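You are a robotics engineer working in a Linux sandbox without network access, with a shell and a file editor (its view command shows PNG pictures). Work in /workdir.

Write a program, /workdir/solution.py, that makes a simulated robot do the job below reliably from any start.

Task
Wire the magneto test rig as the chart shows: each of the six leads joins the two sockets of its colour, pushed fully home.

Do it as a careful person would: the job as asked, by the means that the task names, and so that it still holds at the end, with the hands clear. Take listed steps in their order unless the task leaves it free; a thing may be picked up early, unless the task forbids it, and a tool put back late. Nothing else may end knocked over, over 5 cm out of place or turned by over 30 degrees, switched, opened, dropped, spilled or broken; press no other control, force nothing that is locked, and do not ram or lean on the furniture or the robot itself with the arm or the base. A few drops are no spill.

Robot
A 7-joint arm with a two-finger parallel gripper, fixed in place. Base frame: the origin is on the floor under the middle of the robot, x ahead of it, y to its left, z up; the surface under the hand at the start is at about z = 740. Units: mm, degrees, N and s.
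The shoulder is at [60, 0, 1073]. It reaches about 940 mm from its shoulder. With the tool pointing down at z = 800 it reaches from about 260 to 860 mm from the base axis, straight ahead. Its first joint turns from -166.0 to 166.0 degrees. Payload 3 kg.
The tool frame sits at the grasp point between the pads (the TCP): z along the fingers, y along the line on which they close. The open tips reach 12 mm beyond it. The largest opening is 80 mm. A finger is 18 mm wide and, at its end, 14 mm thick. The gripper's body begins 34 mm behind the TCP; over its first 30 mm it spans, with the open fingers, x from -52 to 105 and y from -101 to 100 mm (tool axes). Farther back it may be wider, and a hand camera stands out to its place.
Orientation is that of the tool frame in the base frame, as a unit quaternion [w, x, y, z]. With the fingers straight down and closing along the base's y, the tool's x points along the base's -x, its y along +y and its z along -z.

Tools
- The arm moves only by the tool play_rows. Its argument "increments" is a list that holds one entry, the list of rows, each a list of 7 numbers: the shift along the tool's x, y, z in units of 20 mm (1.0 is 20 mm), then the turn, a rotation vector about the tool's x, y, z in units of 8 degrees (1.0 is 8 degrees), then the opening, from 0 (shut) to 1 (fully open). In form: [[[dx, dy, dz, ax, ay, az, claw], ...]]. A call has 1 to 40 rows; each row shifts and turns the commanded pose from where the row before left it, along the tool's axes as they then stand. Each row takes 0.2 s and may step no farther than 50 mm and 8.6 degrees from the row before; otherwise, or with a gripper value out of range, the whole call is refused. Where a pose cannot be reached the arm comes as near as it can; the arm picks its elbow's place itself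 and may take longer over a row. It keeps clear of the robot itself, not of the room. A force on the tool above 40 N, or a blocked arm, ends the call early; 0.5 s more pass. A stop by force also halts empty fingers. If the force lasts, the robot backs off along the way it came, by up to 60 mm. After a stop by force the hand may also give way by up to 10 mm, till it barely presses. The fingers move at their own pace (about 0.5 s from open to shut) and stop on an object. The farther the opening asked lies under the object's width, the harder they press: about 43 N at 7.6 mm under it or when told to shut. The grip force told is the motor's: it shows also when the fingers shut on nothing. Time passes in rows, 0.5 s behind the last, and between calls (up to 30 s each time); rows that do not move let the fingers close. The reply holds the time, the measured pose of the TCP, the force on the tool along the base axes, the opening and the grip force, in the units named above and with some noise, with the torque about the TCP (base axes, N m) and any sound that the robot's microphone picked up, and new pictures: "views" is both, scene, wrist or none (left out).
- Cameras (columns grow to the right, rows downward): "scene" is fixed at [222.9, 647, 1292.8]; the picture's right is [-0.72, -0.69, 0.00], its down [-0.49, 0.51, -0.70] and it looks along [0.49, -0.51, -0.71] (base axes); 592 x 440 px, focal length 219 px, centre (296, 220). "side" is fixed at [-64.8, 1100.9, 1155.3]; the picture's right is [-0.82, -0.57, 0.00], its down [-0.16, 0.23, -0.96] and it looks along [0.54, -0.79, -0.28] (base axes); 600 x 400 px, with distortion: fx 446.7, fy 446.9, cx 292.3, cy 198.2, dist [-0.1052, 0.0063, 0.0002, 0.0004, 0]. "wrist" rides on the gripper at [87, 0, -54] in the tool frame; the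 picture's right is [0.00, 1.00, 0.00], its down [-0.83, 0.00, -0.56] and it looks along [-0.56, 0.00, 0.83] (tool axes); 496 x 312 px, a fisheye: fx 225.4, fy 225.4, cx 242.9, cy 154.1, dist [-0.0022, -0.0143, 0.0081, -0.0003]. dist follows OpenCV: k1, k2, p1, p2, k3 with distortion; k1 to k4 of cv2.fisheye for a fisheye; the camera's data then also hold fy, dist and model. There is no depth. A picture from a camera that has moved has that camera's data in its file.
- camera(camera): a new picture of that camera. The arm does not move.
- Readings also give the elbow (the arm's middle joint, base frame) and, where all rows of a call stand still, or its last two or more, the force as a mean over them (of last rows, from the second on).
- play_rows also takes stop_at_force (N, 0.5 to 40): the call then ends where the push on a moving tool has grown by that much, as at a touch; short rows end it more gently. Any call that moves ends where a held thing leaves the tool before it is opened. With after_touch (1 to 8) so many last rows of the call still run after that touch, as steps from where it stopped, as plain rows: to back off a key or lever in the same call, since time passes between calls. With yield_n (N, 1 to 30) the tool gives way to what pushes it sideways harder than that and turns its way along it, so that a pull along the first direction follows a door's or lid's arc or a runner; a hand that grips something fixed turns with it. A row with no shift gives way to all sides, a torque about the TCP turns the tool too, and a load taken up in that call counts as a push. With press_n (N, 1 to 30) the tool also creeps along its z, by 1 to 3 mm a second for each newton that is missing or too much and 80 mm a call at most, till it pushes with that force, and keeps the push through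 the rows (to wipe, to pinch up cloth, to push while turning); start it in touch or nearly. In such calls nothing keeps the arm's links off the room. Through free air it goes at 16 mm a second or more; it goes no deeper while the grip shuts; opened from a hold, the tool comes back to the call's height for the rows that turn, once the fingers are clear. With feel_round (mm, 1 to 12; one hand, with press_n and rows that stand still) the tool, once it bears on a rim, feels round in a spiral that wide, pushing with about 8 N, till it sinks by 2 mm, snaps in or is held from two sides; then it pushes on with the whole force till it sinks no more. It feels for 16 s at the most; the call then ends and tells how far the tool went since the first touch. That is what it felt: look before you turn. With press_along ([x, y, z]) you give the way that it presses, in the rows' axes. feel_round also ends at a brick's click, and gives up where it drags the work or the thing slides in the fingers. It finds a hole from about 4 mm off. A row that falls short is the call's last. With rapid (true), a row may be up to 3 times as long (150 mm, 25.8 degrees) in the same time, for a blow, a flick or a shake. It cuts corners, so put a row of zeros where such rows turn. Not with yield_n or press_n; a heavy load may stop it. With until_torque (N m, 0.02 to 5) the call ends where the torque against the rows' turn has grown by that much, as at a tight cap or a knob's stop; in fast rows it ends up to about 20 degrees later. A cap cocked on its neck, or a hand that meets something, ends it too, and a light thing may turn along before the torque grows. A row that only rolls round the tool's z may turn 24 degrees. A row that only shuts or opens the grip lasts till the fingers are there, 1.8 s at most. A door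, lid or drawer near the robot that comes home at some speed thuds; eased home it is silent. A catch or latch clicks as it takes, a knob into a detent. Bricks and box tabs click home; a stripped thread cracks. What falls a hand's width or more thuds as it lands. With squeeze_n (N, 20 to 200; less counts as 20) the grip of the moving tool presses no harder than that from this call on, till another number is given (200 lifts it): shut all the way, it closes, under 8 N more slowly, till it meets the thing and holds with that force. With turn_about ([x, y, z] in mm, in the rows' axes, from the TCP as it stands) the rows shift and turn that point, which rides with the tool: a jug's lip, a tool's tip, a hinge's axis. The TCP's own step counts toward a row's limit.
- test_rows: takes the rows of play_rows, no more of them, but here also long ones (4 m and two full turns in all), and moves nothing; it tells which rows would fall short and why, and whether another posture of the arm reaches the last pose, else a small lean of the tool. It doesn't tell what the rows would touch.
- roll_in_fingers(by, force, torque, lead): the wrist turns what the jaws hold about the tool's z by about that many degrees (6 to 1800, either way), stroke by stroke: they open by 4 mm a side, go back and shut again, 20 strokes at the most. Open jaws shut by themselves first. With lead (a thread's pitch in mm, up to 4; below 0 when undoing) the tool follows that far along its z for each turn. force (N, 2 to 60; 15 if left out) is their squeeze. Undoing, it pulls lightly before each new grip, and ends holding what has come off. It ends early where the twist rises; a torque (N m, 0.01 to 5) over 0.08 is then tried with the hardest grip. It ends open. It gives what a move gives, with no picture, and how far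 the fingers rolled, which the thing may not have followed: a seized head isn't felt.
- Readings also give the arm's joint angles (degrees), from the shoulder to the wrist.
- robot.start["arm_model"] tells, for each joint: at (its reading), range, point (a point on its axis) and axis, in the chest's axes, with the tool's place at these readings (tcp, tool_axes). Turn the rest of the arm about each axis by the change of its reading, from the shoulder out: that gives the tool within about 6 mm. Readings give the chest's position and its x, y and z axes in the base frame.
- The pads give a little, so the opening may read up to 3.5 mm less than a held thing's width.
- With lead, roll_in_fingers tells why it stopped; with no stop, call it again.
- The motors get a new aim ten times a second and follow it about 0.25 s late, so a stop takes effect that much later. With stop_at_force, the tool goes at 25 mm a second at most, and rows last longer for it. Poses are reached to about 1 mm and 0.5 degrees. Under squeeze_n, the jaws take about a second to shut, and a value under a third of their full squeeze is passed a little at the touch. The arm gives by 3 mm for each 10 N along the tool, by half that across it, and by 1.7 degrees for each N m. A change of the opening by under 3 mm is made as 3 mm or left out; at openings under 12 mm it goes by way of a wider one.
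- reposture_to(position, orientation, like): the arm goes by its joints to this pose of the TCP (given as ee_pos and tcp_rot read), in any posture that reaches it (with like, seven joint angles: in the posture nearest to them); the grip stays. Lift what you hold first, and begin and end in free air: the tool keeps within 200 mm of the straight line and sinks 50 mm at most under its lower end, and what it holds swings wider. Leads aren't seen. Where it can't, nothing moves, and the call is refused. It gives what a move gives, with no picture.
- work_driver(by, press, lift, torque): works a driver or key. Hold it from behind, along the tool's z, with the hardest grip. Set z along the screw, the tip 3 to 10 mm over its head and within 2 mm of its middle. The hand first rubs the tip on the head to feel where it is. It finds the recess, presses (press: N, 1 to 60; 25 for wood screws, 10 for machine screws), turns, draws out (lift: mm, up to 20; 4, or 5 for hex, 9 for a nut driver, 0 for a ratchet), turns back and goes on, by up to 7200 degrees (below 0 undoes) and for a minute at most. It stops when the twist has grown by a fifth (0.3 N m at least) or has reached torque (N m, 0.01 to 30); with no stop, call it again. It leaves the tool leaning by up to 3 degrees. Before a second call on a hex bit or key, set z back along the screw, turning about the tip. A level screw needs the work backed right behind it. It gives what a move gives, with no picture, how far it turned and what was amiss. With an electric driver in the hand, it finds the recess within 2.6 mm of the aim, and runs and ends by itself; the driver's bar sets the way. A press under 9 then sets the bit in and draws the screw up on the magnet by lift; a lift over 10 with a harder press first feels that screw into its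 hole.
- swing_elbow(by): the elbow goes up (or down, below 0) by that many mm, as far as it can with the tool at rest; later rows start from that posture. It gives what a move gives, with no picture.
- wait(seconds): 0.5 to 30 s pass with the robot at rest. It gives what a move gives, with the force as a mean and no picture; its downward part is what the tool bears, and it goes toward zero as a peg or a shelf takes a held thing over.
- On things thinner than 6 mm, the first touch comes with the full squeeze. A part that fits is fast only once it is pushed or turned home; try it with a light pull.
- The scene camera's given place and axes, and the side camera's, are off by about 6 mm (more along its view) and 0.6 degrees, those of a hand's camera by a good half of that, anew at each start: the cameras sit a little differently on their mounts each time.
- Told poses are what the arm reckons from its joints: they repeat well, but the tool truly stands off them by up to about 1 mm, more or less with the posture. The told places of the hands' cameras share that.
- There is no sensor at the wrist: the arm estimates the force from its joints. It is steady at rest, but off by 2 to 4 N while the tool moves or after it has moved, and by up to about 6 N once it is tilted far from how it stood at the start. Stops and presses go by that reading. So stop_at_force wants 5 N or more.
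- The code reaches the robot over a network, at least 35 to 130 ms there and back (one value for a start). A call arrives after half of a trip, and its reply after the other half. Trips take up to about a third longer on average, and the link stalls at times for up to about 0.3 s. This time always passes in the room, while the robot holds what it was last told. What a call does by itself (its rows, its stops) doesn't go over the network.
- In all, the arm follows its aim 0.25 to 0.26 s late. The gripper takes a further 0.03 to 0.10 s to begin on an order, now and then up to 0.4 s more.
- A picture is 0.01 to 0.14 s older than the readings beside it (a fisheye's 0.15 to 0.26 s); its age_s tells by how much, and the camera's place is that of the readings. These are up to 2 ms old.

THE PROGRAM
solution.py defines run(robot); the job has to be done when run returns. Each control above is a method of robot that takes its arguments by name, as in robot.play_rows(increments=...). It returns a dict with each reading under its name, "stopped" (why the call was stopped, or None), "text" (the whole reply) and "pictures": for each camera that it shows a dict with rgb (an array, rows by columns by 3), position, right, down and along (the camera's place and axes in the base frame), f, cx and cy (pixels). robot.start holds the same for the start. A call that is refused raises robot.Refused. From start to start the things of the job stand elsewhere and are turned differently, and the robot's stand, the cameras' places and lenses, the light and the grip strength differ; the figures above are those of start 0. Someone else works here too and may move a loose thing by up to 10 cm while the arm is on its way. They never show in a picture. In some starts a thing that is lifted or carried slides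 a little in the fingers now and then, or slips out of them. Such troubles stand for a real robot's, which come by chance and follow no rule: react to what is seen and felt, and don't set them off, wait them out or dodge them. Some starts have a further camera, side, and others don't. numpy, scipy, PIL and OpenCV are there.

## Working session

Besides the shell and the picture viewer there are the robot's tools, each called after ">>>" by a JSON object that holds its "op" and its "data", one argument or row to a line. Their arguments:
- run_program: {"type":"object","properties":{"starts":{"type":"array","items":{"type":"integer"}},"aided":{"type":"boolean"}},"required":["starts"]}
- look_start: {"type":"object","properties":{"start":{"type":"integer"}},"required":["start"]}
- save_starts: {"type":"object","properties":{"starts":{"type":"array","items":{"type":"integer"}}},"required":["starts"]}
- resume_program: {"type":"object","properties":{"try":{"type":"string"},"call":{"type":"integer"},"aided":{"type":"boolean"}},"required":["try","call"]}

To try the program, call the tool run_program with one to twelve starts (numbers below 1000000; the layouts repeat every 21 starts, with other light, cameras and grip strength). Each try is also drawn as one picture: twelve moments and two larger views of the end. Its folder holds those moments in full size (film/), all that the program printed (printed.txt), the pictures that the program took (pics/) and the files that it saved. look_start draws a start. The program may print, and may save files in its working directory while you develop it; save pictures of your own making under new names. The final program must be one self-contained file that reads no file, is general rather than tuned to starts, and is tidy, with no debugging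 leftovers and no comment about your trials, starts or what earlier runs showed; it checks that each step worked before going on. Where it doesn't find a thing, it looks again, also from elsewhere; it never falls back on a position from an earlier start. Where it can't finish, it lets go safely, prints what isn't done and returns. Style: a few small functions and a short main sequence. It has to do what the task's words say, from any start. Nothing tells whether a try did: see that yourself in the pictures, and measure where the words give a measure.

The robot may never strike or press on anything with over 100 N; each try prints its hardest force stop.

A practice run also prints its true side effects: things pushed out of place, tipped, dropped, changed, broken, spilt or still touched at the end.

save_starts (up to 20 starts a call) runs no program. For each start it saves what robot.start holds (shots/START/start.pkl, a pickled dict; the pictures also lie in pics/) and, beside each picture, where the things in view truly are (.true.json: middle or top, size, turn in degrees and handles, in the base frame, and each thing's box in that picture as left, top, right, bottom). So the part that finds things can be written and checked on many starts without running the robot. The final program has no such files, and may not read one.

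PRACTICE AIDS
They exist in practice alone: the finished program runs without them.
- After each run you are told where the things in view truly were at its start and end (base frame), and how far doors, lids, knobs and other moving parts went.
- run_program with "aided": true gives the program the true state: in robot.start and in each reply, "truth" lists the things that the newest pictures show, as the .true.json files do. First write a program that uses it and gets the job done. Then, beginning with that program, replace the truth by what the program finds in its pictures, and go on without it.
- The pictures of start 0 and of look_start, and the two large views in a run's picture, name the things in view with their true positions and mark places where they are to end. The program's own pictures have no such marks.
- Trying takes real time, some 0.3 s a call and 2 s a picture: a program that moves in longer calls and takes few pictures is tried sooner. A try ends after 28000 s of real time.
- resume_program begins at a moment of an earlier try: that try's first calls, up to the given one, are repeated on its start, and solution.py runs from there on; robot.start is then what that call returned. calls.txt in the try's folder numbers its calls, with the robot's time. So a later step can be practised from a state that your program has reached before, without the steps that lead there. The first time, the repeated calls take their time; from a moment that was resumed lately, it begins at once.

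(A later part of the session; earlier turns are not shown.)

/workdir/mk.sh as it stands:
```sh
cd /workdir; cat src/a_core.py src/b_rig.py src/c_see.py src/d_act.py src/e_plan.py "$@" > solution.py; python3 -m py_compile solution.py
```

```bash
cd /workdir && cat src/c_see.py src/d_act.py
```

```text
# ---------------------------------------------------------------- seeing the leads

BENCH = (-303, -2, -545, 515)
CORD_STEP = 6
CHROMA = {'red': .85, 'orange': 1.15, 'yellow': 1.1, 'green': .5, 'blue': .75}


@dataclass(eq=False)
class Plug:
    colour: str
    place: np.ndarray
    yaw: float
    score: float
    cord: np.ndarray = None


def hand_hides(view, points):
    """Which of the points lie outside the picture or behind the open hand."""
    u, v = np.moveaxis(view.pixels(points) - view.centre, -1, 0)
    fingers = (v > 52) & (np.abs(u) > 70) & (np.abs(u) < 108 + .8 * (v - 52))
    return fingers | (v > 105) | (v < -150) | (np.hypot(u, v) > 235)


def body_kernel(yaw):
    """Gives 1 on the body of a plug that lies along yaw, and less on anything thinner or wider."""
    cells = np.moveaxis(np.mgrid[-22:23, -22:23], 0, -1)
    along, across = np.abs(cells @ heading(yaw)), np.abs(cells @ heading(yaw + 90))
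    body = (13.5 - along).clip(0, 1) * (6.5 - across).clip(0, 1)
    rim = ((18.5 - along).clip(0, 1) * (11.5 - across).clip(0, 1) * (across > 4)
           * (1 - (14.5 - along).clip(0, 1) * (8 - across).clip(0, 1)))
    return body / body.sum() - .5 * rim / rim.sum()


BODY_KERNELS = {yaw: body_kernel(yaw) for yaw in range(0, 180, 4)}


def colour_amounts(ratio):
    """How much of each colour there is in a picture that has been divided by the colour of the table."""
    hue, chroma = cv2.cvtColor(ratio, cv2.COLOR_RGB2HSV)[..., 0], np.ptp(ratio, axis=-1)
    off = np.abs([wrapped(hue - value) for value in HUES.values()])
    amounts = {name: ((chroma - .1) / (CHROMA[name] - .1)).clip(0, 1) * (off[i] <= off.min(0).clip(0, 30))
               for i, name in enumerate(HUES)}
    return {**amounts, 'white': ((ratio.min(-1) - 1.08) / .45).clip(0, 1) * (chroma < .35)}


class Survey:
    """A part of the bench seen from above, a millimetre to a cell, with how much of each colour lies there."""

    def __init__(self, views, limits=BENCH):
        self.corner = np.array(limits[::2])
        x, y = np.mgrid[limits[0]:limits[1], limits[2]:limits[3]]
        points = np.stack([x, y, np.full(x.shape, PLUG_Z)], -1)
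        rgb, best = np.zeros(points.shape, np.float32), np.full(x.shape, np.inf)
        for view in views:
            cost = np.linalg.norm(points - view.place, axis=-1) ** 2 / view.place[2] + 1e4 * hand_hides(view, points)
            rgb[cost < best] = view.colours(points)[cost < best]
            best = np.minimum(best, cost)
        rgb[best > 1e4] = np.median(rgb[best < 1e4], 0)
        ratio = rgb / cv2.resize(ndimage.median_filter(rgb[::4, ::4], size=(15, 15, 1)), x.shape[::-1])
        self.ratio = ratio
        self.amount = colour_amounts(ratio)

    def at(self, colour, places):
        return ndimage.map_coordinates(self.amount[colour], np.moveaxis(places - self.corner, -1, 0), order=1)

    def others_at(self, colour, places):
        return np.max([self.at(name, places) for name in COLOURS if name != colour], 0)

    def far_edge(self, plug, yaw):
        """The middle of the edge at which a plug's body ends towards yaw."""
        along, across = np.meshgrid(np.arange(0, 24, .25), [-4.5, -3.5, 3.5, 4.5])
        profile = self.at(plug.colour, plug.place + along[..., None] * heading(yaw)
                          + across[..., None] * heading(yaw + 90)).mean(0)
        return plug.place + along[0, np.argmax(profile < .5 * profile[:24].mean())] * heading(yaw)

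    def tail(self, colour, place, yaw):
        """How well a cord is seen to leave a plug at place towards yaw."""
        return sum(weight * max(self.at(colour, place + 13 * heading(yaw) + reach * heading(yaw + fan * reach).T))
                   for fan in [np.linspace(-1.5, 1.5, 15)] for reach, weight in ((4, 2), (12, 1), (20, 1), (28, 1)))

    def plugs(self, colour):
        """The plugs of a colour, the clearest first."""
        amount = np.pad(self.amount[colour], 40)
        thick = cv2.GaussianBlur(amount, (0, 0), 4)
        found = []
        for row, column in np.argwhere((thick == cv2.dilate(thick, np.ones((15, 15)))) & (thick > .45)):
            patch = amount[row - 34:row + 35, column - 34:column + 35]
            scores = np.array([cv2.matchTemplate(patch, np.float32(kernel), cv2.TM_CCORR)
                               for kernel in BODY_KERNELS.values()])
            turn, *cell = np.unravel_index(scores.argmax(), scores.shape)
            place, yaw = self.corner + (row - 52., column - 52.) + cell, list(BODY_KERNELS)[turn]
            yaw = min(yaw, yaw - 180, key=lambda way: self.tail(colour, place, way))
            found.append(Plug(colour, place, yaw, scores.max()))
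        found.sort(key=lambda plug: -plug.score)
        return [plug for i, plug in enumerate(found) if plug.score > .6
                and all(np.linalg.norm(plug.place - better.place) > 14 for better in found[:i])]

    def cord(self, plug):
        """The course of the cord from a plug to the lead's middle, as points CORD_STEP apart."""
        paths, yaws, scores = plug.place[None, None], np.array([plug.yaw + 180.]), np.zeros(1)
        for count in range(170 // CORD_STEP):
            turns = np.linspace(-20, 20, 11) * (.3 if count < 3 else 1)
            parents = np.repeat(np.arange(len(paths)), len(turns))
            yaws = (yaws[:, None] + turns).ravel()
            ends = paths[parents, -1] + CORD_STEP * heading(yaws).T
            scores = (scores[:, None] - (turns / 45) ** 2).ravel()
            scores += np.maximum(self.at(plug.colour, ends), .3 * self.others_at(plug.colour, ends))
            order = np.argsort(-scores)
            distinct = np.unique(np.column_stack([ends / 2, yaws / 8])[order].round(), axis=0, return_index=True)[1]
            kept = order[np.sort(distinct)[:250]]
            paths, yaws, scores = np.hstack([paths[parents[kept]], ends[kept, None]]), yaws[kept], scores[kept]
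        return paths[0]

    def cord_end(self, colour, root):
        """Stands in for a plug that is out of sight: the cord's end that lies farthest from root, if any."""
        labels, _ = ndimage.label(self.amount[colour] > .4)
        cells = np.argwhere((labels > 0) & (np.bincount(labels.ravel())[labels] > 100)) + self.corner
        if not len(cells):
            return []
        end = cells[np.linalg.norm(cells - root[:2], axis=1).argmax()]
        return [Plug(colour, end, bearing(end - cells[np.linalg.norm(cells - end, axis=1) < 25].mean(0)), 0)]


def plug_end(view, socket):
    """How far the plug in a socket stands out to the end of its body, or None if the socket is empty."""
    out = np.arange(10, 46, .25)
    x, y = np.meshgrid(socket[0] - out, socket[1] + np.array([-4.5, 4.5, -15, 15]))
    value = view.colours(np.stack([x, y, np.full(x.shape, socket[2] - 5.5)], -1)).max(-1)
    near = (out > 17) & (out < 23)
    level, ground = np.median(value[:2, near]), np.median(value[2:, near])
    if level < 1.35 * ground:
        return None
    ended = (value[:2] < (level + ground) / 2).any(0) & (out > 22)
    return out[ended.argmax()] if ended.any() else out[-1]


def strays(view, colour):
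    """Where the picture shows leads of other colours just behind the fingertips."""
    u, v = view.centre.astype(int)
    ratio = view.rgb[v - 5:v + 60, u - 50:u + 50].clip(1)
    ratio = ratio / np.median(ratio, (0, 1))
    amounts = colour_amounts(ratio)
    return np.max([amounts[name] for name in COLOURS if name != colour], 0) > .35


# ---------------------------------------------------------------- handling the leads

SAFE_Z, LOOK_Z, HANG_Z = 165, 95, 375
AJAR = .3


@dataclass(eq=False)
class Grip:
    """A way to take a plug, by its body or by its cord offset behind it. Its pin then points to facing."""
    plug: Plug
    pose: np.ndarray
    facing: float
    offset: float
    clearance: float
    cluttered: bool
    cost: float


def corners(*parts):
    return np.array([point for part in parts for point in itertools.product(*part)], float)


# Points on the fingers, when a little open or less, and on the hand, its camera and the wrist, in tool axes.
FINGERS = corners(((-9, 9), np.linspace(-28, 28, 5), (12, -9)), ((-10, 10), np.linspace(-40, 40, 5), (-22,)))
HAND = np.vstack([FINGERS, corners(
    ((-20, 20), np.linspace(-101, 101, 19), (-34,)), ((-32, 32), np.linspace(-101, 101, 9), (-65, -110)),
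    ((-52,), (-17, 0, 17), (-47, -82)), ((78, 99, 111), (-15, 0, 15), (-52, -85)),
    ((-45, 0, 45), (-45, 0, 45), (-130, -170)))])


def hand_clear(pose, plugged):
    """Whether the hand keeps off the rig, the plugs in the given sockets and what lies beside the bench."""
    x, y, z = (pose[:3] + HAND @ tool_axes(pose).T).T
    hit = (np.abs(y) < 395) & ((x > -3) & (z < 81.5) | (x > 36) & (z < 156)) | (y < BENCH[2] - 15) & (z < 50)
    for socket in plugged:
        hit |= (x > -45) & (np.abs(y - socket[1]) < 13) & (z < 55)
    return not hit.any()


def raised(pose, z):
    return np.array([*pose[:2], z, *pose[3:]])


def low_pose(place, clearance, yaw, pitch, roll=0):
    """The pose over a place with the fingertips that far above the table."""
    pose = np.array([*place, 0, yaw, pitch, roll], float)
    return raised(pose, clearance - (FINGERS @ tool_axes(pose)[2]).min())


def grip_pose(place, clearance, yaw, pitch, roll):
    """The pose that takes a plug lying at a place just behind the middle of its body."""
    pose = low_pose(place, clearance, yaw, pitch, roll)
    along = tool_axes(pose)[:, 2]
    pose[:2] += along[:2] * (pose[2] - PLUG_Z) / along[2] - 3 * heading(yaw)
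    return pose


def tip_in_hand(pose, place):
    """The tip, in tool axes, of a plug that was taken at a pose while it lay at a place."""
    along = (place - pose[:2]) @ heading(pose[3]) + BODY / 2 + PIN
    return np.array([*along * heading(pose[3]), PLUG_Z - pose[2]]) @ tool_axes(pose) * (1, 0, 1)


def tip_pose(tip, place, pitch, roll):
    """The pose that holds a plug's tip at a place, facing the rig."""
    pose = np.array([*place, 0, pitch, roll])
    pose[:3] -= tool_axes(pose) @ tip
    return pose


def tip_place(arm, tip):
    return arm.pose[:3] + tool_axes(arm.pose) @ tip


def way_over(arm, pose):
    """The poses that lead up, across and to a safe height over a pose."""
    return [raised(arm.pose, max(arm.pose[2], SAFE_Z)), raised(pose, max(pose[2], SAFE_Z))]


def set_opening(arm, opening):
    arm.opening = opening
    arm.play(arm.rest(3))


def holds(arm):
    return arm.opening == 0 and arm.gap > 1


def release(arm):
    set_opening(arm, AJAR)
    arm.move(raised(arm.pose, max(arm.pose[2], 110)))


def lower(arm, pose):
    """Goes down to a pose near the table, and tells whether nothing was in the way."""
    arm.ease(raised(pose, pose[2] + 16), within=1.5)
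    arm.move(pose, step=3, stop_at_force=9)
    return arm.pose[2] < pose[2] + 3


def withdraw(arm):
    """Takes the empty hand up and away from the rig, into an easy posture."""
    pose = raised(arm.pose, 220)
    spoke = pose[:2] - arm.shoulder
    pose[:2] = arm.shoulder + spoke * np.clip(np.linalg.norm(spoke), 350, 640) / np.linalg.norm(spoke)
    arm.opening = 1.0
    arm.move(raised(arm.pose, max(arm.pose[2], 120)), pose)
    if abs(arm.reading['joint angles'][2]) > 40 or abs(arm.reading['joint angles'][4]) > 50:
        arm.unwind(np.array([-140, np.clip(pose[1], -100, 150), 240, 0, 0, 0]))


def survey_bench(arm, shift):
    views = []
    withdraw(arm)
    for y in np.linspace(400, -400, 6) * (1 if arm.pose[1] > 0 else -1) + shift:
        poses = (np.array([x, y * share, 210, 0, -20, roll * np.sign(y)]) for x, share, roll in
                 ((-137, 1, 0), (-137, 1, 15), (-137, .85, 20), (-160, .7, 25), (-160, .55, 25)))
        pose = next((pose for pose in poses if arm.can_go(pose)), None)
        if pose is not None:
            arm.go(pose, within=6)
            views.append(arm.look())
    if not views:
        raise Trouble('the bench could not be looked over')
    withdraw(arm)
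    return Survey(views)


def survey_round(view, place):
    x, y = place.astype(int)
    return Survey([view], (max(x - 60, BENCH[0]), min(x + 60, BENCH[1]), y - 60, y + 60))


def aim_at_plug(arm, grip):
    """Looks closely at a plug. Returns the pose that takes it and the place of its body."""
    view, plug = arm.look(), grip.plug
    survey = survey_round(view, plug.place)
    for seen in survey.plugs(plug.colour):
        turn = wrapped(2 * (seen.yaw - plug.yaw)) / 2
        if np.linalg.norm(seen.place - plug.place) < 15 and abs(turn) < 25:
            yaw = arm.yaw + wrapped(2 * (seen.yaw - arm.yaw)) / 2
            edge = survey.far_edge(seen, yaw)
            edge += (view.place[:2] - edge) @ heading(yaw) * heading(yaw) * 6 / view.place[2]
            place = edge - BODY / 2 * heading(yaw)
            return grip_pose(place, grip.clearance, grip.pose[3] + np.clip(turn, -5, 5), *grip.pose[4:]), place
    raise Trouble(f'the {plug.colour} plug is no longer where it was')


def aim_at_cord(arm, grip):
    """Looks closely at a cord. Returns the pose that takes it and the place where it does."""
    along, across = np.meshgrid(np.arange(-8, 9, 2), np.arange(-22, 23))
    places = grip.pose[:2] + along[..., None] * heading(grip.pose[3]) + across[..., None] * heading(grip.pose[3] + 90)
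    amount = survey_round(arm.look(), grip.pose[:2]).at(grip.plug.colour, places).mean(1)
    if amount.max() < .25:
        raise Trouble(f'the {grip.plug.colour} cord is no longer where it was')
    place = places[(amount * (60 - np.abs(across[:, 0]))).argmax()].mean(0)
    return np.array([*place, *grip.pose[2:]]), place


def lift_clear(arm, grip):
    """Lifts the held lead a little, and tells whether no other lead comes up with it."""
    pose, masks = arm.pose, []
    for shift, z in ((0, 60), (20, 100)):
        if not arm.move(raised(pose, z) - (shift, 0, 0, 0, 0, 0), step=10, stop_at_force=10):
            return False
        masks.append(strays(arm.look(), grip.plug.colour))
    return grip.offset > 0 or ndimage.binary_erosion(masks[0] & masks[1], iterations=2).sum() <= 25


def pick(arm, grip):
    """Takes hold of a lead. For a plug's body, returns the place of the plug's tip in tool axes."""
    aim, least, most = (aim_at_cord, 1, 5) if grip.offset else (aim_at_plug, 9.5, 12.5)
    arm.go(*way_over(arm, grip.pose), raised(grip.pose, LOOK_Z))
    pose, place = aim(arm, grip)
    arm.opening = AJAR
    if not lower(arm, pose):
        raise Trouble(f'something lies beside the {grip.plug.colour} lead')
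    set_opening(arm, 0.0)
    if not least < arm.gap < most:
        release(arm)
        raise Trouble(f'the {grip.plug.colour} lead was not gripped well')
    pose = arm.pose
    if grip.cluttered and not lift_clear(arm, grip):
        set_down(arm, pose)
        raise Trouble(f'another lead came up with the {grip.plug.colour} one')
    return tip_in_hand(pose, place)


def set_down(arm, pose):
    """Puts what the hand holds on the table and lets go."""
    lower(arm, raised(pose, pose[2] + 1.5))
    release(arm)


def push(arm, aim, tip, pitch, roll, force):
    """Pushes the held plug on towards a place on the rig's face till it meets a force."""
    way = (tip_pose(tip, place, pitch, roll) for place in (tip_place(arm, tip), aim + (PIN + 17, 0, 0)))
    if arm.move(*way, step=2.5, stop_at_force=force):
        arm.move(arm.pose - (8, 0, 0, 0, 0, 0), step=4)


def depth(arm, socket, tip):
    return tip_place(arm, tip)[0] - socket.place[0]


def feel_for_hole(arm, socket, tip, pitch, roll):
    """Feels round a socket with the held plug, and then below and above it, till the tip sinks in."""
    for rise in (0, -7, 5):
        arm.move(arm.pose - (depth(arm, socket, tip) + 5, 0, 0, 0, 0, 0), step=4)
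        arm.go(tip_pose(tip, socket.place + (-4, 0, rise), pitch, roll), step=4)
        arm.play(arm.rest(3), press_n=20, feel_round=9, press_along=tool_axes(arm.pose)[0].tolist())
        if depth(arm, socket, tip) > 3:
            return


def push_home(arm, socket, tip, pitch, roll):
    """Pushes the held plug into a socket, nodding it if it binds, and lets go. Tells whether it snapped home.

    A plug that will not go in is drawn back.
    """
    arm.go(tip_pose(tip, socket.place - (7, 0, 0), pitch, roll), within=.8)
    arm.snapped = False
    push(arm, socket.place, tip, pitch, roll, 30)
    if not arm.snapped and depth(arm, socket, tip) < 10:
        tip = tip - depth(arm, socket, tip) * tool_axes(arm.pose)[0]
        feel_for_hole(arm, socket, tip, pitch, roll)
    for nod in (5, -5, 10):
        if not arm.snapped and 3 < depth(arm, socket, tip) < PIN - 1:
            push(arm, np.array([socket.place[0], *tip_place(arm, tip)[1:]]), tip, max(pitch - nod, 0), roll, 38)
    if not arm.snapped and not (abs(depth(arm, socket, tip) - PIN) < 5 and arm.gap > 9):
        arm.move(arm.pose - (40, 0, 0, 0, 0, 0), step=5)
        raise Trouble(f'the {socket.colour} plug did not go in')
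    socket.filled = True
    release(arm)
    return arm.snapped


def look_at_socket(arm, socket):
    """A view from behind of the plug in a socket."""
    y = socket.place[1]
    side = np.sign(y - arm.shoulder[1])
    poses = (np.array([-55, y - side * back, 130, 0, 10, side * roll])
             for back, roll in ((0, 0), (25, 10), (50, 20), (80, 25)))
    pose = next((pose for pose in poses if arm.can_go(pose)), None)
    if pose is None:
        raise Trouble(f'a {socket.colour} socket could not be looked at')
    arm.opening = 1.0
    arm.go(pose)
    return arm.look()


def rake(arm, start, end):
    """Draws a cord away from the rig with the shut fingers."""
    arm.opening = 0.0
    arm.go(*way_over(arm, start))
    if not lower(arm, start):
        raise Trouble('something lies behind the cord')
    arm.ease(raised(end, end[2] + arm.pose[2] - start[2] + bool(arm.reading['stopped'])))
    arm.ease(arm.pose + (10, 0, 12, 0, 0, 0), raised(end, 80))


def let_go(arm):
    """Puts down what the hand holds, away from the rig, and lifts the hand."""
    if holds(arm):
        pose = arm.pose
        pose[0], pose[4] = np.clip(pose[0], -220, -150), min(pose[4], 10)
        arm.move(raised(pose, max(pose[2], 70)), step=15, stop_at_force=15)
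        arm.move(low_pose(arm.pose[:2], 3, *pose[3:]), step=5, stop_at_force=9)
    release(arm)
```

```bash
cd /workdir && cat src/e_plan.py src/z_log.py
```

```text
# ---------------------------------------------------------------- choosing what to do

LEAD_SPAN, CORD_REACH = 310, 295


@dataclass(eq=False)
class Lead:
    """A lead that is not yet wired: its loose plugs, its empty sockets, and where it leaves a filled one."""
    colour: str
    plugs: list
    sockets: list
    anchor: np.ndarray


@dataclass(eq=False)
class Step:
    """Something to do: the poses that the hand goes down to, its whole path, and the action itself."""
    cost: float
    stops: list
    path: list
    act: callable


class Job:
    """The sockets, what the last survey showed, and how often each kind of step has been tried."""

    def __init__(self, arm, sockets):
        self.arm, self.sockets = arm, sockets
        self.survey, self.leads = None, []
        self.tries = Counter()
        self.chance = np.random.default_rng(0)

    def plugged(self):
        return [socket.place for socket in self.sockets if socket.filled]

    def pair(self, colour):
        return [socket for socket in self.sockets if socket.colour == colour]

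    def wired(self):
        return [colour for colour in COLOURS if all(socket.filled for socket in self.pair(colour))]

    def other_plugs(self, colour):
        return [plug for lead in self.leads if lead.colour != colour for plug in lead.plugs]


def push_again(job, socket, end):
    """Takes hold of a plug that stands out too far from its socket and pushes it. Tells whether it could."""
    arm, others = job.arm, [place for place in job.plugged() if place is not socket.place]
    for roll, pitch in itertools.product(socket_rolls(arm, socket), (10, 20)):
        tip = tip_in_hand(grip_pose(np.zeros(2), 1.5, 0, pitch, 0), np.zeros(2))
        pose, home = (tip_pose(tip, socket.place + (x, 0, 0), pitch, roll) for x in (BODY + PIN - min(end, 38), PIN))
        if hand_clear(home, others) and arm.can_go(*way_over(arm, pose), pose, home + (8, 0, 0, 0, 0, 0)):
            arm.opening, arm.snapped = AJAR, False
            arm.go(*way_over(arm, pose))
            if lower(arm, pose):
                set_opening(arm, 0.0)
            held = holds(arm)
            if held:
                push(arm, socket.place, tip, pitch, roll, 38)
            release(arm)
            return held
    return False


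def check_socket(job, socket, pushed=False):
    """Looks whether a socket holds its plug, and sees that the plug is fully home."""
    for tries_left in (2, 1, 0):
        end = plug_end(look_at_socket(job.arm, socket), socket.place)
        socket.filled = end is not None
        if socket.filled and pushed:
            socket.seat = min(end, BODY + (2 if job.arm.snapped else .5))
        socket.home = socket.filled and end <= socket.seat + 2
        if socket.home or not socket.filled or not tries_left:
            return
        pushed = push_again(job, socket, end)


def miscounted(job, colour):
    """Whether the plugs of a colour on the bench do not match its empty sockets."""
    plugs, empty = job.survey.plugs(colour), sum(not socket.filled for socket in job.pair(colour))
    return not sum(plug.score > .78 and plug.place[0] < -35 for plug in plugs) <= empty <= len(plugs)


def take_stock(job):
    """Finds the leads that are not yet wired, looking again where plugs are missing or left over."""
    job.survey, job.leads = survey_bench(job.arm, 0), []
    doubtful = [socket for socket in job.sockets if miscounted(job, socket.colour)]
    for socket in doubtful:
        check_socket(job, socket)
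    if doubtful:
        job.survey = survey_bench(job.arm, job.chance.choice([-60, 60]))
    for colour in COLOURS:
        empty = [socket for socket in job.pair(colour) if not socket.filled]
        anchor = next((socket.place - (38, 0, 0) for socket in job.pair(colour) if socket.filled), None)
        if empty:
            root = np.array([-150, 0]) if anchor is None else anchor
            plugs = job.survey.plugs(colour)[:len(empty)] or job.survey.cord_end(colour, root)
            for plug in plugs:
                plug.cord = job.survey.cord(plug)
            job.leads.append(Lead(colour, plugs, empty, anchor))


def strain(arm, place, yaw, pitch=0):
    """Grows as a pose nears the limits of the arm's reach and of its wrist."""
    spoke = place[:2] - arm.shoulder
    turn = yaw - bearing(spoke)
    radius = np.linalg.norm(spoke) - 4 * pitch * heading(turn)[0]
    return max(0, 320 - radius, radius - 720) / 4 + max(0, -100 - turn, turn - 190) / 2


def clutter(job, colour, spot, radius):
    """Grows with the cords and plugs of other colours that lie round a spot, most with leads that are wired."""
    around = np.mgrid[-radius:radius + 1:3, -radius:radius + 1:3].reshape(2, -1).T
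    cords = sum(job.survey.at(name, spot + around) * (800 if name in job.wired() else 200)
                for name in COLOURS if name != colour)
    plugs = sum(max(0, radius + 25 - np.linalg.norm(plug.place - spot)) / 2 for plug in job.other_plugs(colour))
    return np.average(cords, weights=(1.01 * radius - np.hypot(*around.T)).clip(0)) + plugs


def under_fingers(job, plug, place, yaw):
    """How much of cords, of wired leads and of other plugs lies where the fingers come down and close."""
    along, across = (grid.ravel() for grid in np.mgrid[-13:10:2, -27:28:2])
    places = place + np.outer(along, heading(yaw)) + np.outer(across, heading(yaw + 90))
    own = job.survey.at(plug.colour, places) * (abs(across) > 10)
    cords = np.maximum(job.survey.others_at(plug.colour, places), own)
    wired = sum((job.survey.at(colour, place + 1.25 * (places - place)) > .25).sum() for colour in job.wired())
    plugs = sum(((np.abs((places - other.place) @ heading(other.yaw) - 2) < 22)
                 & (np.abs((places - other.place) @ heading(other.yaw + 90)) < 6)).sum()
                for lead in job.leads for other in lead.plugs if other is not plug)
    return (cords > .35).sum(), wired, plugs


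def hand_poses(arm, place, facing, clearance, plugged):
    """The poses, as (cost, pose), in which the hand can take something that lies along facing."""
    for yaw, pitch in itertools.product(facing + 180 * np.arange(-2, 4), (10, 0, 20, 28, -15)):
        effort = strain(arm, place, yaw, pitch)
        for roll in (0, -5 * np.sign(heading(yaw)[1])) if effort < 40 else ():
            pose = grip_pose(place, clearance, yaw, pitch, roll)
            if all(hand_clear(raised(pose, z), plugged) for z in (pose[2], LOOK_Z)):
                shallowness = max(0, clearance + abs(pitch) / 6 + abs(roll) / 3 - 5)
                yield effort + abs(pitch - 10) / 4 + 8 * shallowness, pose
                break


def plug_grips(job, lead):
    """The ways to take one of a lead's plugs by its body, the best first."""
    found = []
    for plug, skew in itertools.product(lead.plugs, (0, 13, -13)):
        cords, wired, plugs = under_fingers(job, plug, plug.place, plug.yaw + skew)
        clearance, trouble = 1.5 if cords < 3 else 4.5, abs(skew) / 2 + min(cords, 30) + 2 * wired
        if plug.score and plugs < 3:
            found += [Grip(plug, pose, plug.yaw + skew, 0, clearance, cords + wired > 0, cost + trouble)
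                      for cost, pose in hand_poses(job.arm, plug.place, plug.yaw + skew, clearance, job.plugged())]
    return sorted((grip for grip in found if grip.cost < 75), key=lambda grip: grip.cost)


def cord_grips(job, lead):
    """The ways to take a lead by its cord near one of its plugs, the best first."""
    found = []
    for plug, index in itertools.product(lead.plugs, range(7, 26, 2)):
        place, facing = plug.cord[index], bearing(plug.cord[index - 2] - plug.cord[index + 2])
        cords, wired, plugs = under_fingers(job, plug, place, facing)
        if job.survey.at(lead.colour, plug.cord[index - 1:index + 2]).min() > .3 and not plugs:
            found += [Grip(plug, pose, facing, index * CORD_STEP, .3, cords + wired > 0, cost + 3 * (cords + wired) + index)
                      for cost, pose in sorted(hand_poses(job.arm, place, facing, .3, job.plugged()),
                                               key=lambda pair: pair[0])[:3]]
    return sorted(found, key=lambda grip: grip.cost)


def socket_rolls(arm, socket):
    """The leans of the hand that may be needed to reach a socket."""
    spoke = socket.place[:2] - arm.shoulder
    return np.sign(spoke[1]) * np.array([0, 6, 12, 16, 20] if np.linalg.norm(spoke) > 740 else [0])


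def burden(job, lead, plug):
    """Grows with the cords that lie on top of a lead, the more the nearer they lie to the given plug."""
    cord = np.concatenate([plug.cord] + [other.cord[::-1] for other in lead.plugs if other is not plug])
    covered = (job.survey.others_at(lead.colour, cord) - job.survey.at(lead.colour, cord)).clip(0)
    return min(40, 3 * CORD_STEP * covered @ (1 - np.arange(len(cord)) * CORD_STEP / 400))


def slants(job, lead, socket):
    """The lines along which a loose lead can be laid out before a socket, as (cost, slant), the best first.

    They put the second plug down in the open, best on the side of the second socket, and the farther
    from the table's edge the likelier it is that another lead is dragged along.
    """
    best = 62 + min(burden(job, lead, plug) for plug in lead.plugs) / 4
    side, found = np.sign(np.mean([own.place[1] for own in lead.sockets]) - socket.place[1]), []
    for way, angle in itertools.product((-1, 1), range(58, 77, 4)):
        spot = socket.place[:2] - (370 - 1.2 * angle) * heading(way * (angle - 12))
        cost = strain(job.arm, spot, bearing(spot - job.arm.shoulder)) + clutter(job, lead.colour, spot, 54)
        found.append((cost + abs(angle - best) / 2 + 40 * (way == side) + max(0, abs(spot[1]) - 420), way * angle))
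    return sorted(found)


def carry(lead, grip, goal, slant):
    """The poses that bring a gripped plug over a goal with its cord lifted off the other leads."""
    lifted, arrival = raised(grip.pose, 100), raised(goal, 80)
    if lead.anchor is not None:
        between = (lifted + arrival) / 2
        top = np.array([-115, (between[1] + lead.anchor[1]) / 2, 215, between[3], 0, 0])
        return [lifted, top, raised(arrival, 110) - (40, 0, 0, 0, 0, 0), arrival]
    middle = np.minimum(np.mean([plug.place for plug in lead.plugs], 0), (-150, 300))
    touch_down = goal[:2] - LEAD_SPAN * heading(slant) + 60 * heading(slant / 2)
    pitch = min(goal[4], 10)
    laying = [np.array([*touch_down + run * heading(slant), z, slant / 2, pitch, 0])
              for run, z in ((0, HANG_Z), (10, 300), (110, 235), (195, 145))]
    return [lifted, np.array([*middle, HANG_Z, (grip.pose[3] + slant / 2) / 2, pitch, 0]), *laying, arrival]


def wire(job, grip, way, socket, roll):
    tip = pick(job.arm, grip)
    job.arm.ease(*way[:2], within=6)
    job.arm.go(*way[2:], step=25)
    if not push_home(job.arm, socket, tip, grip.pose[4], roll):
        push_again(job, socket, BODY + 2)
    check_socket(job, socket, pushed=True)


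def wirings(job, lead):
    """The steps that take one of a lead's plugs to a socket."""
    grips = [grip for grip in plug_grips(job, lead) if abs(wrapped(grip.pose[3] - grip.facing)) < 90 and grip.pose[4] >= 0]
    burdens = {plug: burden(job, lead, plug) for plug in lead.plugs}
    for socket in lead.sockets:
        lines = slants(job, lead, socket)[:4] if lead.anchor is None else [(0, 0)]
        for grip, roll in itertools.product(grips[:16], socket_rolls(job.arm, socket)):
            tip = tip_in_hand(grip.pose, grip.plug.place)
            goal, home = (tip_pose(tip, socket.place + (x, 0, 0), grip.pose[4], roll) for x in (-15, PIN + 8))
            if hand_clear(home - (8, 0, 0, 0, 0, 0), job.plugged()):
                effort = grip.cost + burdens[grip.plug] + abs(roll) / 2 + strain(job.arm, goal, 0, goal[4]) / 2
                for cost, slant in lines:
                    way = carry(lead, grip, goal, slant)
                    yield Step(effort + cost, [grip.pose, home], [grip.pose, *way, goal, home],
                               functools.partial(wire, job, grip, way, socket, roll))


def open_spots(job, lead, plug):
    """Where a plug can be laid down, as (cost, spot, the way its pin then points), the best first."""
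    ends = [other.place for other in lead.plugs if other is not plug] if lead.anchor is None else [lead.anchor[:2]]
    root, found = ends[0] if ends else plug.cord[-1], []
    for spot in np.mgrid[-240:-149:30, -420:421:30].reshape(2, -1).T:
        outward, azimuth = spot - root, bearing(spot - job.arm.shoulder)
        if 160 < np.linalg.norm(outward) < 330:
            cost = (clutter(job, lead.colour, spot, 36) + np.linalg.norm(spot - plug.place) / 8
                    + 40 * (outward[1] * (plug.cord[20] - root)[1] < 0) + 2 * strain(job.arm, spot, azimuth))
            found += [(cost + abs(bend) / 4, spot, facing) for bend in (0, 25, 50)
                      for facing in [bearing(outward) - bend * np.sign(outward[1])] if -85 < facing - azimuth < 170]
    return sorted(found, key=lambda entry: entry[0])


def shift(arm, grip, way):
    pick(arm, grip)
    arm.ease(*way[:-1])
    set_down(arm, way[-1])


def shiftings(job, lead):
    """The steps that lay one of a lead's plugs down in the open."""
    spots = {plug: open_spots(job, lead, plug) for plug in lead.plugs}
    for grip in plug_grips(job, lead)[:6] + cord_grips(job, lead)[:15]:
        for cost, spot, facing in spots[grip.plug][:60]:
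            goal = np.array([*spot - grip.offset * heading(facing), *grip.pose[2:]])
            goal[3] += wrapped(facing - grip.facing)
            height, lead_in = max(100, .8 * grip.offset), max(0, grip.offset / 2 - 30) * heading(facing)
            way = [raised(grip.pose, height), raised(goal, height) + (*lead_in, 0, 0, 0, 0), raised(goal, 40), goal]
            slack = lead.anchor is None or all(np.linalg.norm(pose[:3] - lead.anchor) < CORD_REACH - grip.offset
                                               for pose in way[1:])
            if slack and strain(job.arm, goal, goal[3]) < 25 and hand_clear(goal, job.plugged()):
                yield Step(grip.cost + cost, [grip.pose, goal], [grip.pose, *way], functools.partial(shift, job.arm, grip, way))


def rakings(job, lead):
    """The steps that rake a lead out from the rig near one of its plugs."""
    for plug, index, pitch in itertools.product(lead.plugs, range(5, 22), (12, 20, 28)):
        x, y = plug.cord[index]
        edge = plug.cord[max(index - 3, 0):index + 4, 0].max()
        start = low_pose((min(edge + 15, -17.5), y), 1.2, 0, pitch)
        end = low_pose((min(x - 60, -160), y), 1.2, 0, 5)
        if x > -170 and hand_clear(start, job.plugged()):
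            foot = start[:2] + np.mgrid[-5:10:2, -15:16:3].reshape(2, -1).T
            swept = sum(max(0, 55 - np.linalg.norm(other.place - (at, (y + plug.place[1]) / 2)))
                        for other in job.other_plugs(lead.colour) for at in (-60, -100, -140))
            cost = (abs(index * CORD_STEP - 55) / 3 + 4 * max(0, edge + 12 - start[0]) + swept / 5 + pitch / 10
                    + sum(job.survey.at(colour, foot).sum() for colour in COLOURS)
                    + strain(job.arm, plug.place, 0) + strain(job.arm, start, 0, pitch))
            yield Step(cost / 4, [start, end], [start, end], functools.partial(rake, job.arm, start, end))


def handy_plugs(job, lead, plugged):
    """The plugs of a lead that lie far enough from the rig, with plugs in the given sockets, for a good grip."""
    return [plug for plug in lead.plugs
            if any(cost < 25 for cost, _ in hand_poses(job.arm, plug.place, plug.yaw, 1.5, plugged))]


def harm(job, lead):
    """Grows with the other leads whose handy plugs would lie under a lead's loop once it is wired."""
    low, high = sorted(socket.place[1] for socket in job.pair(lead.colour))
    total = 0
    for other in (other for other in job.leads if other is not lead and other.plugs):
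        buried = [plug.place[0] > .35 * (high - low) - 195 and low - 35 < plug.place[1] < high + 35
                  for plug in handy_plugs(job, other, job.plugged()) or other.plugs]
        total += 130 * all(buried) + 15 * any(buried)
    return total


def precedence(job, lead):
    """What each kind of step adds to its cost for a lead.

    A lead is finished once begun. Then come those that the rig or the other leads' plugs would pen in,
    and then those that lie nearest to it and bury no other.
    """
    if lead.anchor is not None:
        return {wirings: 0, shiftings: 100, rakings: 280}
    if not handy_plugs(job, lead, job.plugged()):
        return {rakings: 300, wirings: 380, shiftings: 400}
    if not handy_plugs(job, lead, [socket.place for socket in job.sockets if socket.colour != lead.colour]):
        return {wirings: 380 + harm(job, lead), rakings: 470, shiftings: 500}
    distance = -np.mean([plug.cord[:, 0] for plug in lead.plugs])
    return {wirings: 480 + distance / 4 + min(harm(job, lead), 150), shiftings: 680, rakings: 800}


def next_step(job):
    """Does the cheapest step that is within reach. Steps that were tried in vain grow dearer."""
    arm, steps, out_of_reach = job.arm, [], Counter()
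    for lead in (lead for lead in job.leads if lead.plugs):
        for kind, base in precedence(job, lead).items():
            key = lead.colour, len(lead.sockets), kind
            steps += [(base + step.cost + job.tries[key] * job.chance.uniform(70, 90), key, step) for step in kind(job, lead)]
    reachable = functools.cache(lambda pose: arm.can_go(*way_over(arm, np.array(pose)), pose))
    for _, key, step in sorted(steps, key=lambda entry: entry[0]):
        if out_of_reach[key] < 12 and all(reachable(tuple(pose.round())) for pose in step.stops):
            if arm.can_go(*way_over(arm, step.path[0]), *step.path):
                job.tries[key] += 1
                return step.act()
            out_of_reach[key] += 1
    raise Trouble('no lead can be got at')


def check_all(job):
    """Looks at every socket once more, and tells whether all plugs are home."""
    for socket in sorted(job.sockets, key=lambda socket: socket.place[1] * -np.sign(job.arm.pose[1])):
        check_socket(job, socket)
    return all(socket.home for socket in job.sockets)


def run(robot):
    arm = Arm(robot)
    try:
        face_rig(arm)
        job = Job(arm, measure_sockets(arm))
    except Trouble as trouble:
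        print(f'No lead is wired: {trouble}.')
        return
    for _ in range(36):
        try:
            if len(job.plugged()) < len(job.sockets):
                take_stock(job)
                next_step(job)
            elif check_all(job):
                break
        except (Trouble, robot.Refused) as trouble:
            print(f'Trying again: {trouble}.')
            let_go(arm)
    withdraw(arm)
    missing = [colour for colour in COLOURS if not all(socket.home for socket in job.pair(colour))]
    print(f"Not wired: {', '.join(missing)}." if missing else 'All six leads are wired.')


import pickle as _pk
_LOG=[]; _OUT=open('trace.txt','w')
def _say(*a): print(*a,file=_OUT,flush=True)
_N=[0]
def _f(v): return '['+' '.join(f'{x:.0f}' for x in v)+']'
def _wrap(name,before=None,after=None,owner=None):
    g=getattr(owner,name) if owner else globals()[name]
    def h(*a,**k):
        if before: before(*a,**k)
        try: r=g(*a,**k)
        except Trouble as t:
            if not getattr(t,'said',0): _say('  !!',name,t); t.said=1
            raise
        if after: after(r,*a,**k)
        return r
    if owner: setattr(owner,name,h)
    else: globals()[name]=h
_ARM=[]
def _keep(tag,**k): _LOG.append(dict(tag=tag,**k))
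_VIEWS=[]
_wrap('look',after=lambda r,a:_VIEWS.append((r.picture,r.place,r.axes,a.pose)),owner=Arm)
def _cg(r,a,*p): _N[0]+=1
_wrap('can_go',after=_cg,owner=Arm)
def _played(r,a,rows,**k):
    h=a.reading.get('heard')
    if h or not r or 'press_n' in k:
        st=str(a.reading['stopped']); st='stop' if 'as was ask' in st else 'LIMIT'+st[st.index(' at '):][:8] if 'passed its' in st else st[:40]
        _say('    ',_f(a.pose),h or '','|',st,'gap',a.gap,'F',_f(a.reading['contact_force']))
_wrap('play',after=_played,owner=Arm)
_SV=[]
def _surveyed(r,a,s): _SV[:]=[v for v in _VIEWS[_SV0[0]:]]
_SV0=[0]
_wrap('survey_bench',before=lambda a,s:_SV0.__setitem__(0,len(_VIEWS)),after=_surveyed)
def _looked(r,job):
    n=len([l for l in _LOG if l['tag']=='survey'])
    _keep('survey',views=list(_SV),filled=[s.filled for s in job.sockets],pose=job.arm.pose,clock=job.arm.reading['clock'])
    _say(f"S{n} t={job.arm.reading['clock']:.0f} n={_N[0]}",' '.join(l.colour[0]+''.join(f'({p.place[0]:.0f},{p.place[1]:.0f},{p.yaw:.0f})'+('?' if p.score<.75 else '') for p in l.plugs) for l in job.leads)); _N[0]=0
_wrap('take_stock',after=_looked)
def _cal(r,a):
    _keep('cal',S=[(s.colour,s.place) for s in r],origin=a.origin,axes=a.axes,mount=a.mount,views=list(_VIEWS)); _say('cal',a.origin.round(1),a.mount.round(2),len(_VIEWS),'views')
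_wrap('measure_sockets',after=_cal)
_wrap('pick',before=lambda a,g:_say('  pick',g.plug.colour,_f(g.pose),'clr',g.clearance,f'off {g.offset} cost {g.cost:.0f}'),
      after=lambda r,a,g:_keep('held',colour=g.plug.colour,tip=r,gap=a.gap))
_wrap('aim_at_plug',after=lambda r,a,g:_keep('close',views=_VIEWS[-1:],r=r))
_wrap('aim_at_cord',after=lambda r,a,g:_keep('close',views=_VIEWS[-1:],r=r))
_wrap('wire',before=lambda j,g,w,s,r:_say(f'  wire {s.colour} {s.place[1]:.0f} roll {r}'+(f' slant {2*w[2][3]:.0f}' if len(w)>5 else '')))
_wrap('shift',before=lambda a,g,w:_say('  shift to',_f(w[-1])))
_wrap('push_home')
_wrap('feel_for_hole',before=lambda a,s,t,p,r:_say('  feel',t.round(1)))
_wrap('rake',before=lambda a,s,e:_say('  rake',_f(s),_f(e)))
_wrap('next_step')
_g=Arm.go
def _go(a,*p,**k):
    try: _g(a,*p,**k)
    except Trouble as t:
        _say('  !! go',t,_f(p[-1]),'at',_f(a.pose),'q',_f(a.reading['joint angles'])); t.said=1; raise
Arm.go=_go
_wrap('plug_end',after=lambda r,v,s:(print(f'    end {s[1]:.0f}:',r,file=_OUT,end='\n' if r is None or r>26.5 else '',flush=True),_keep('end',socket=s,r=r,views=_VIEWS[-1:])))
_wrap('lift_clear',after=lambda r,a,g:(r or _say('    caught'),_keep('caught',colour=g.plug.colour,r=not r,views=_VIEWS[-2:])))
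_wrap('unwind',after=lambda r,a,p:(abs(a.reading['joint angles'][2])>40 or a.reading['stopped']) and _say('  unwound to',_f(a.reading['joint angles']),a.reading['stopped']),owner=Arm)
_wrap('push_again',before=lambda j,s,e:_say('  push_again',_f(s.place),e))
_wrap('check_all',after=lambda r,j:_say('\ncheck_all',r,round(j.arm.reading['clock'])))
_run=run
def run(robot):
    try: _run(robot)
    finally: _pk.dump(_LOG,open('log.pkl','wb'))
```

```bash
cd /workdir && sh mk.sh src/z_log.py && cp solution.py sol_027.py
```

```text
(no output)
```

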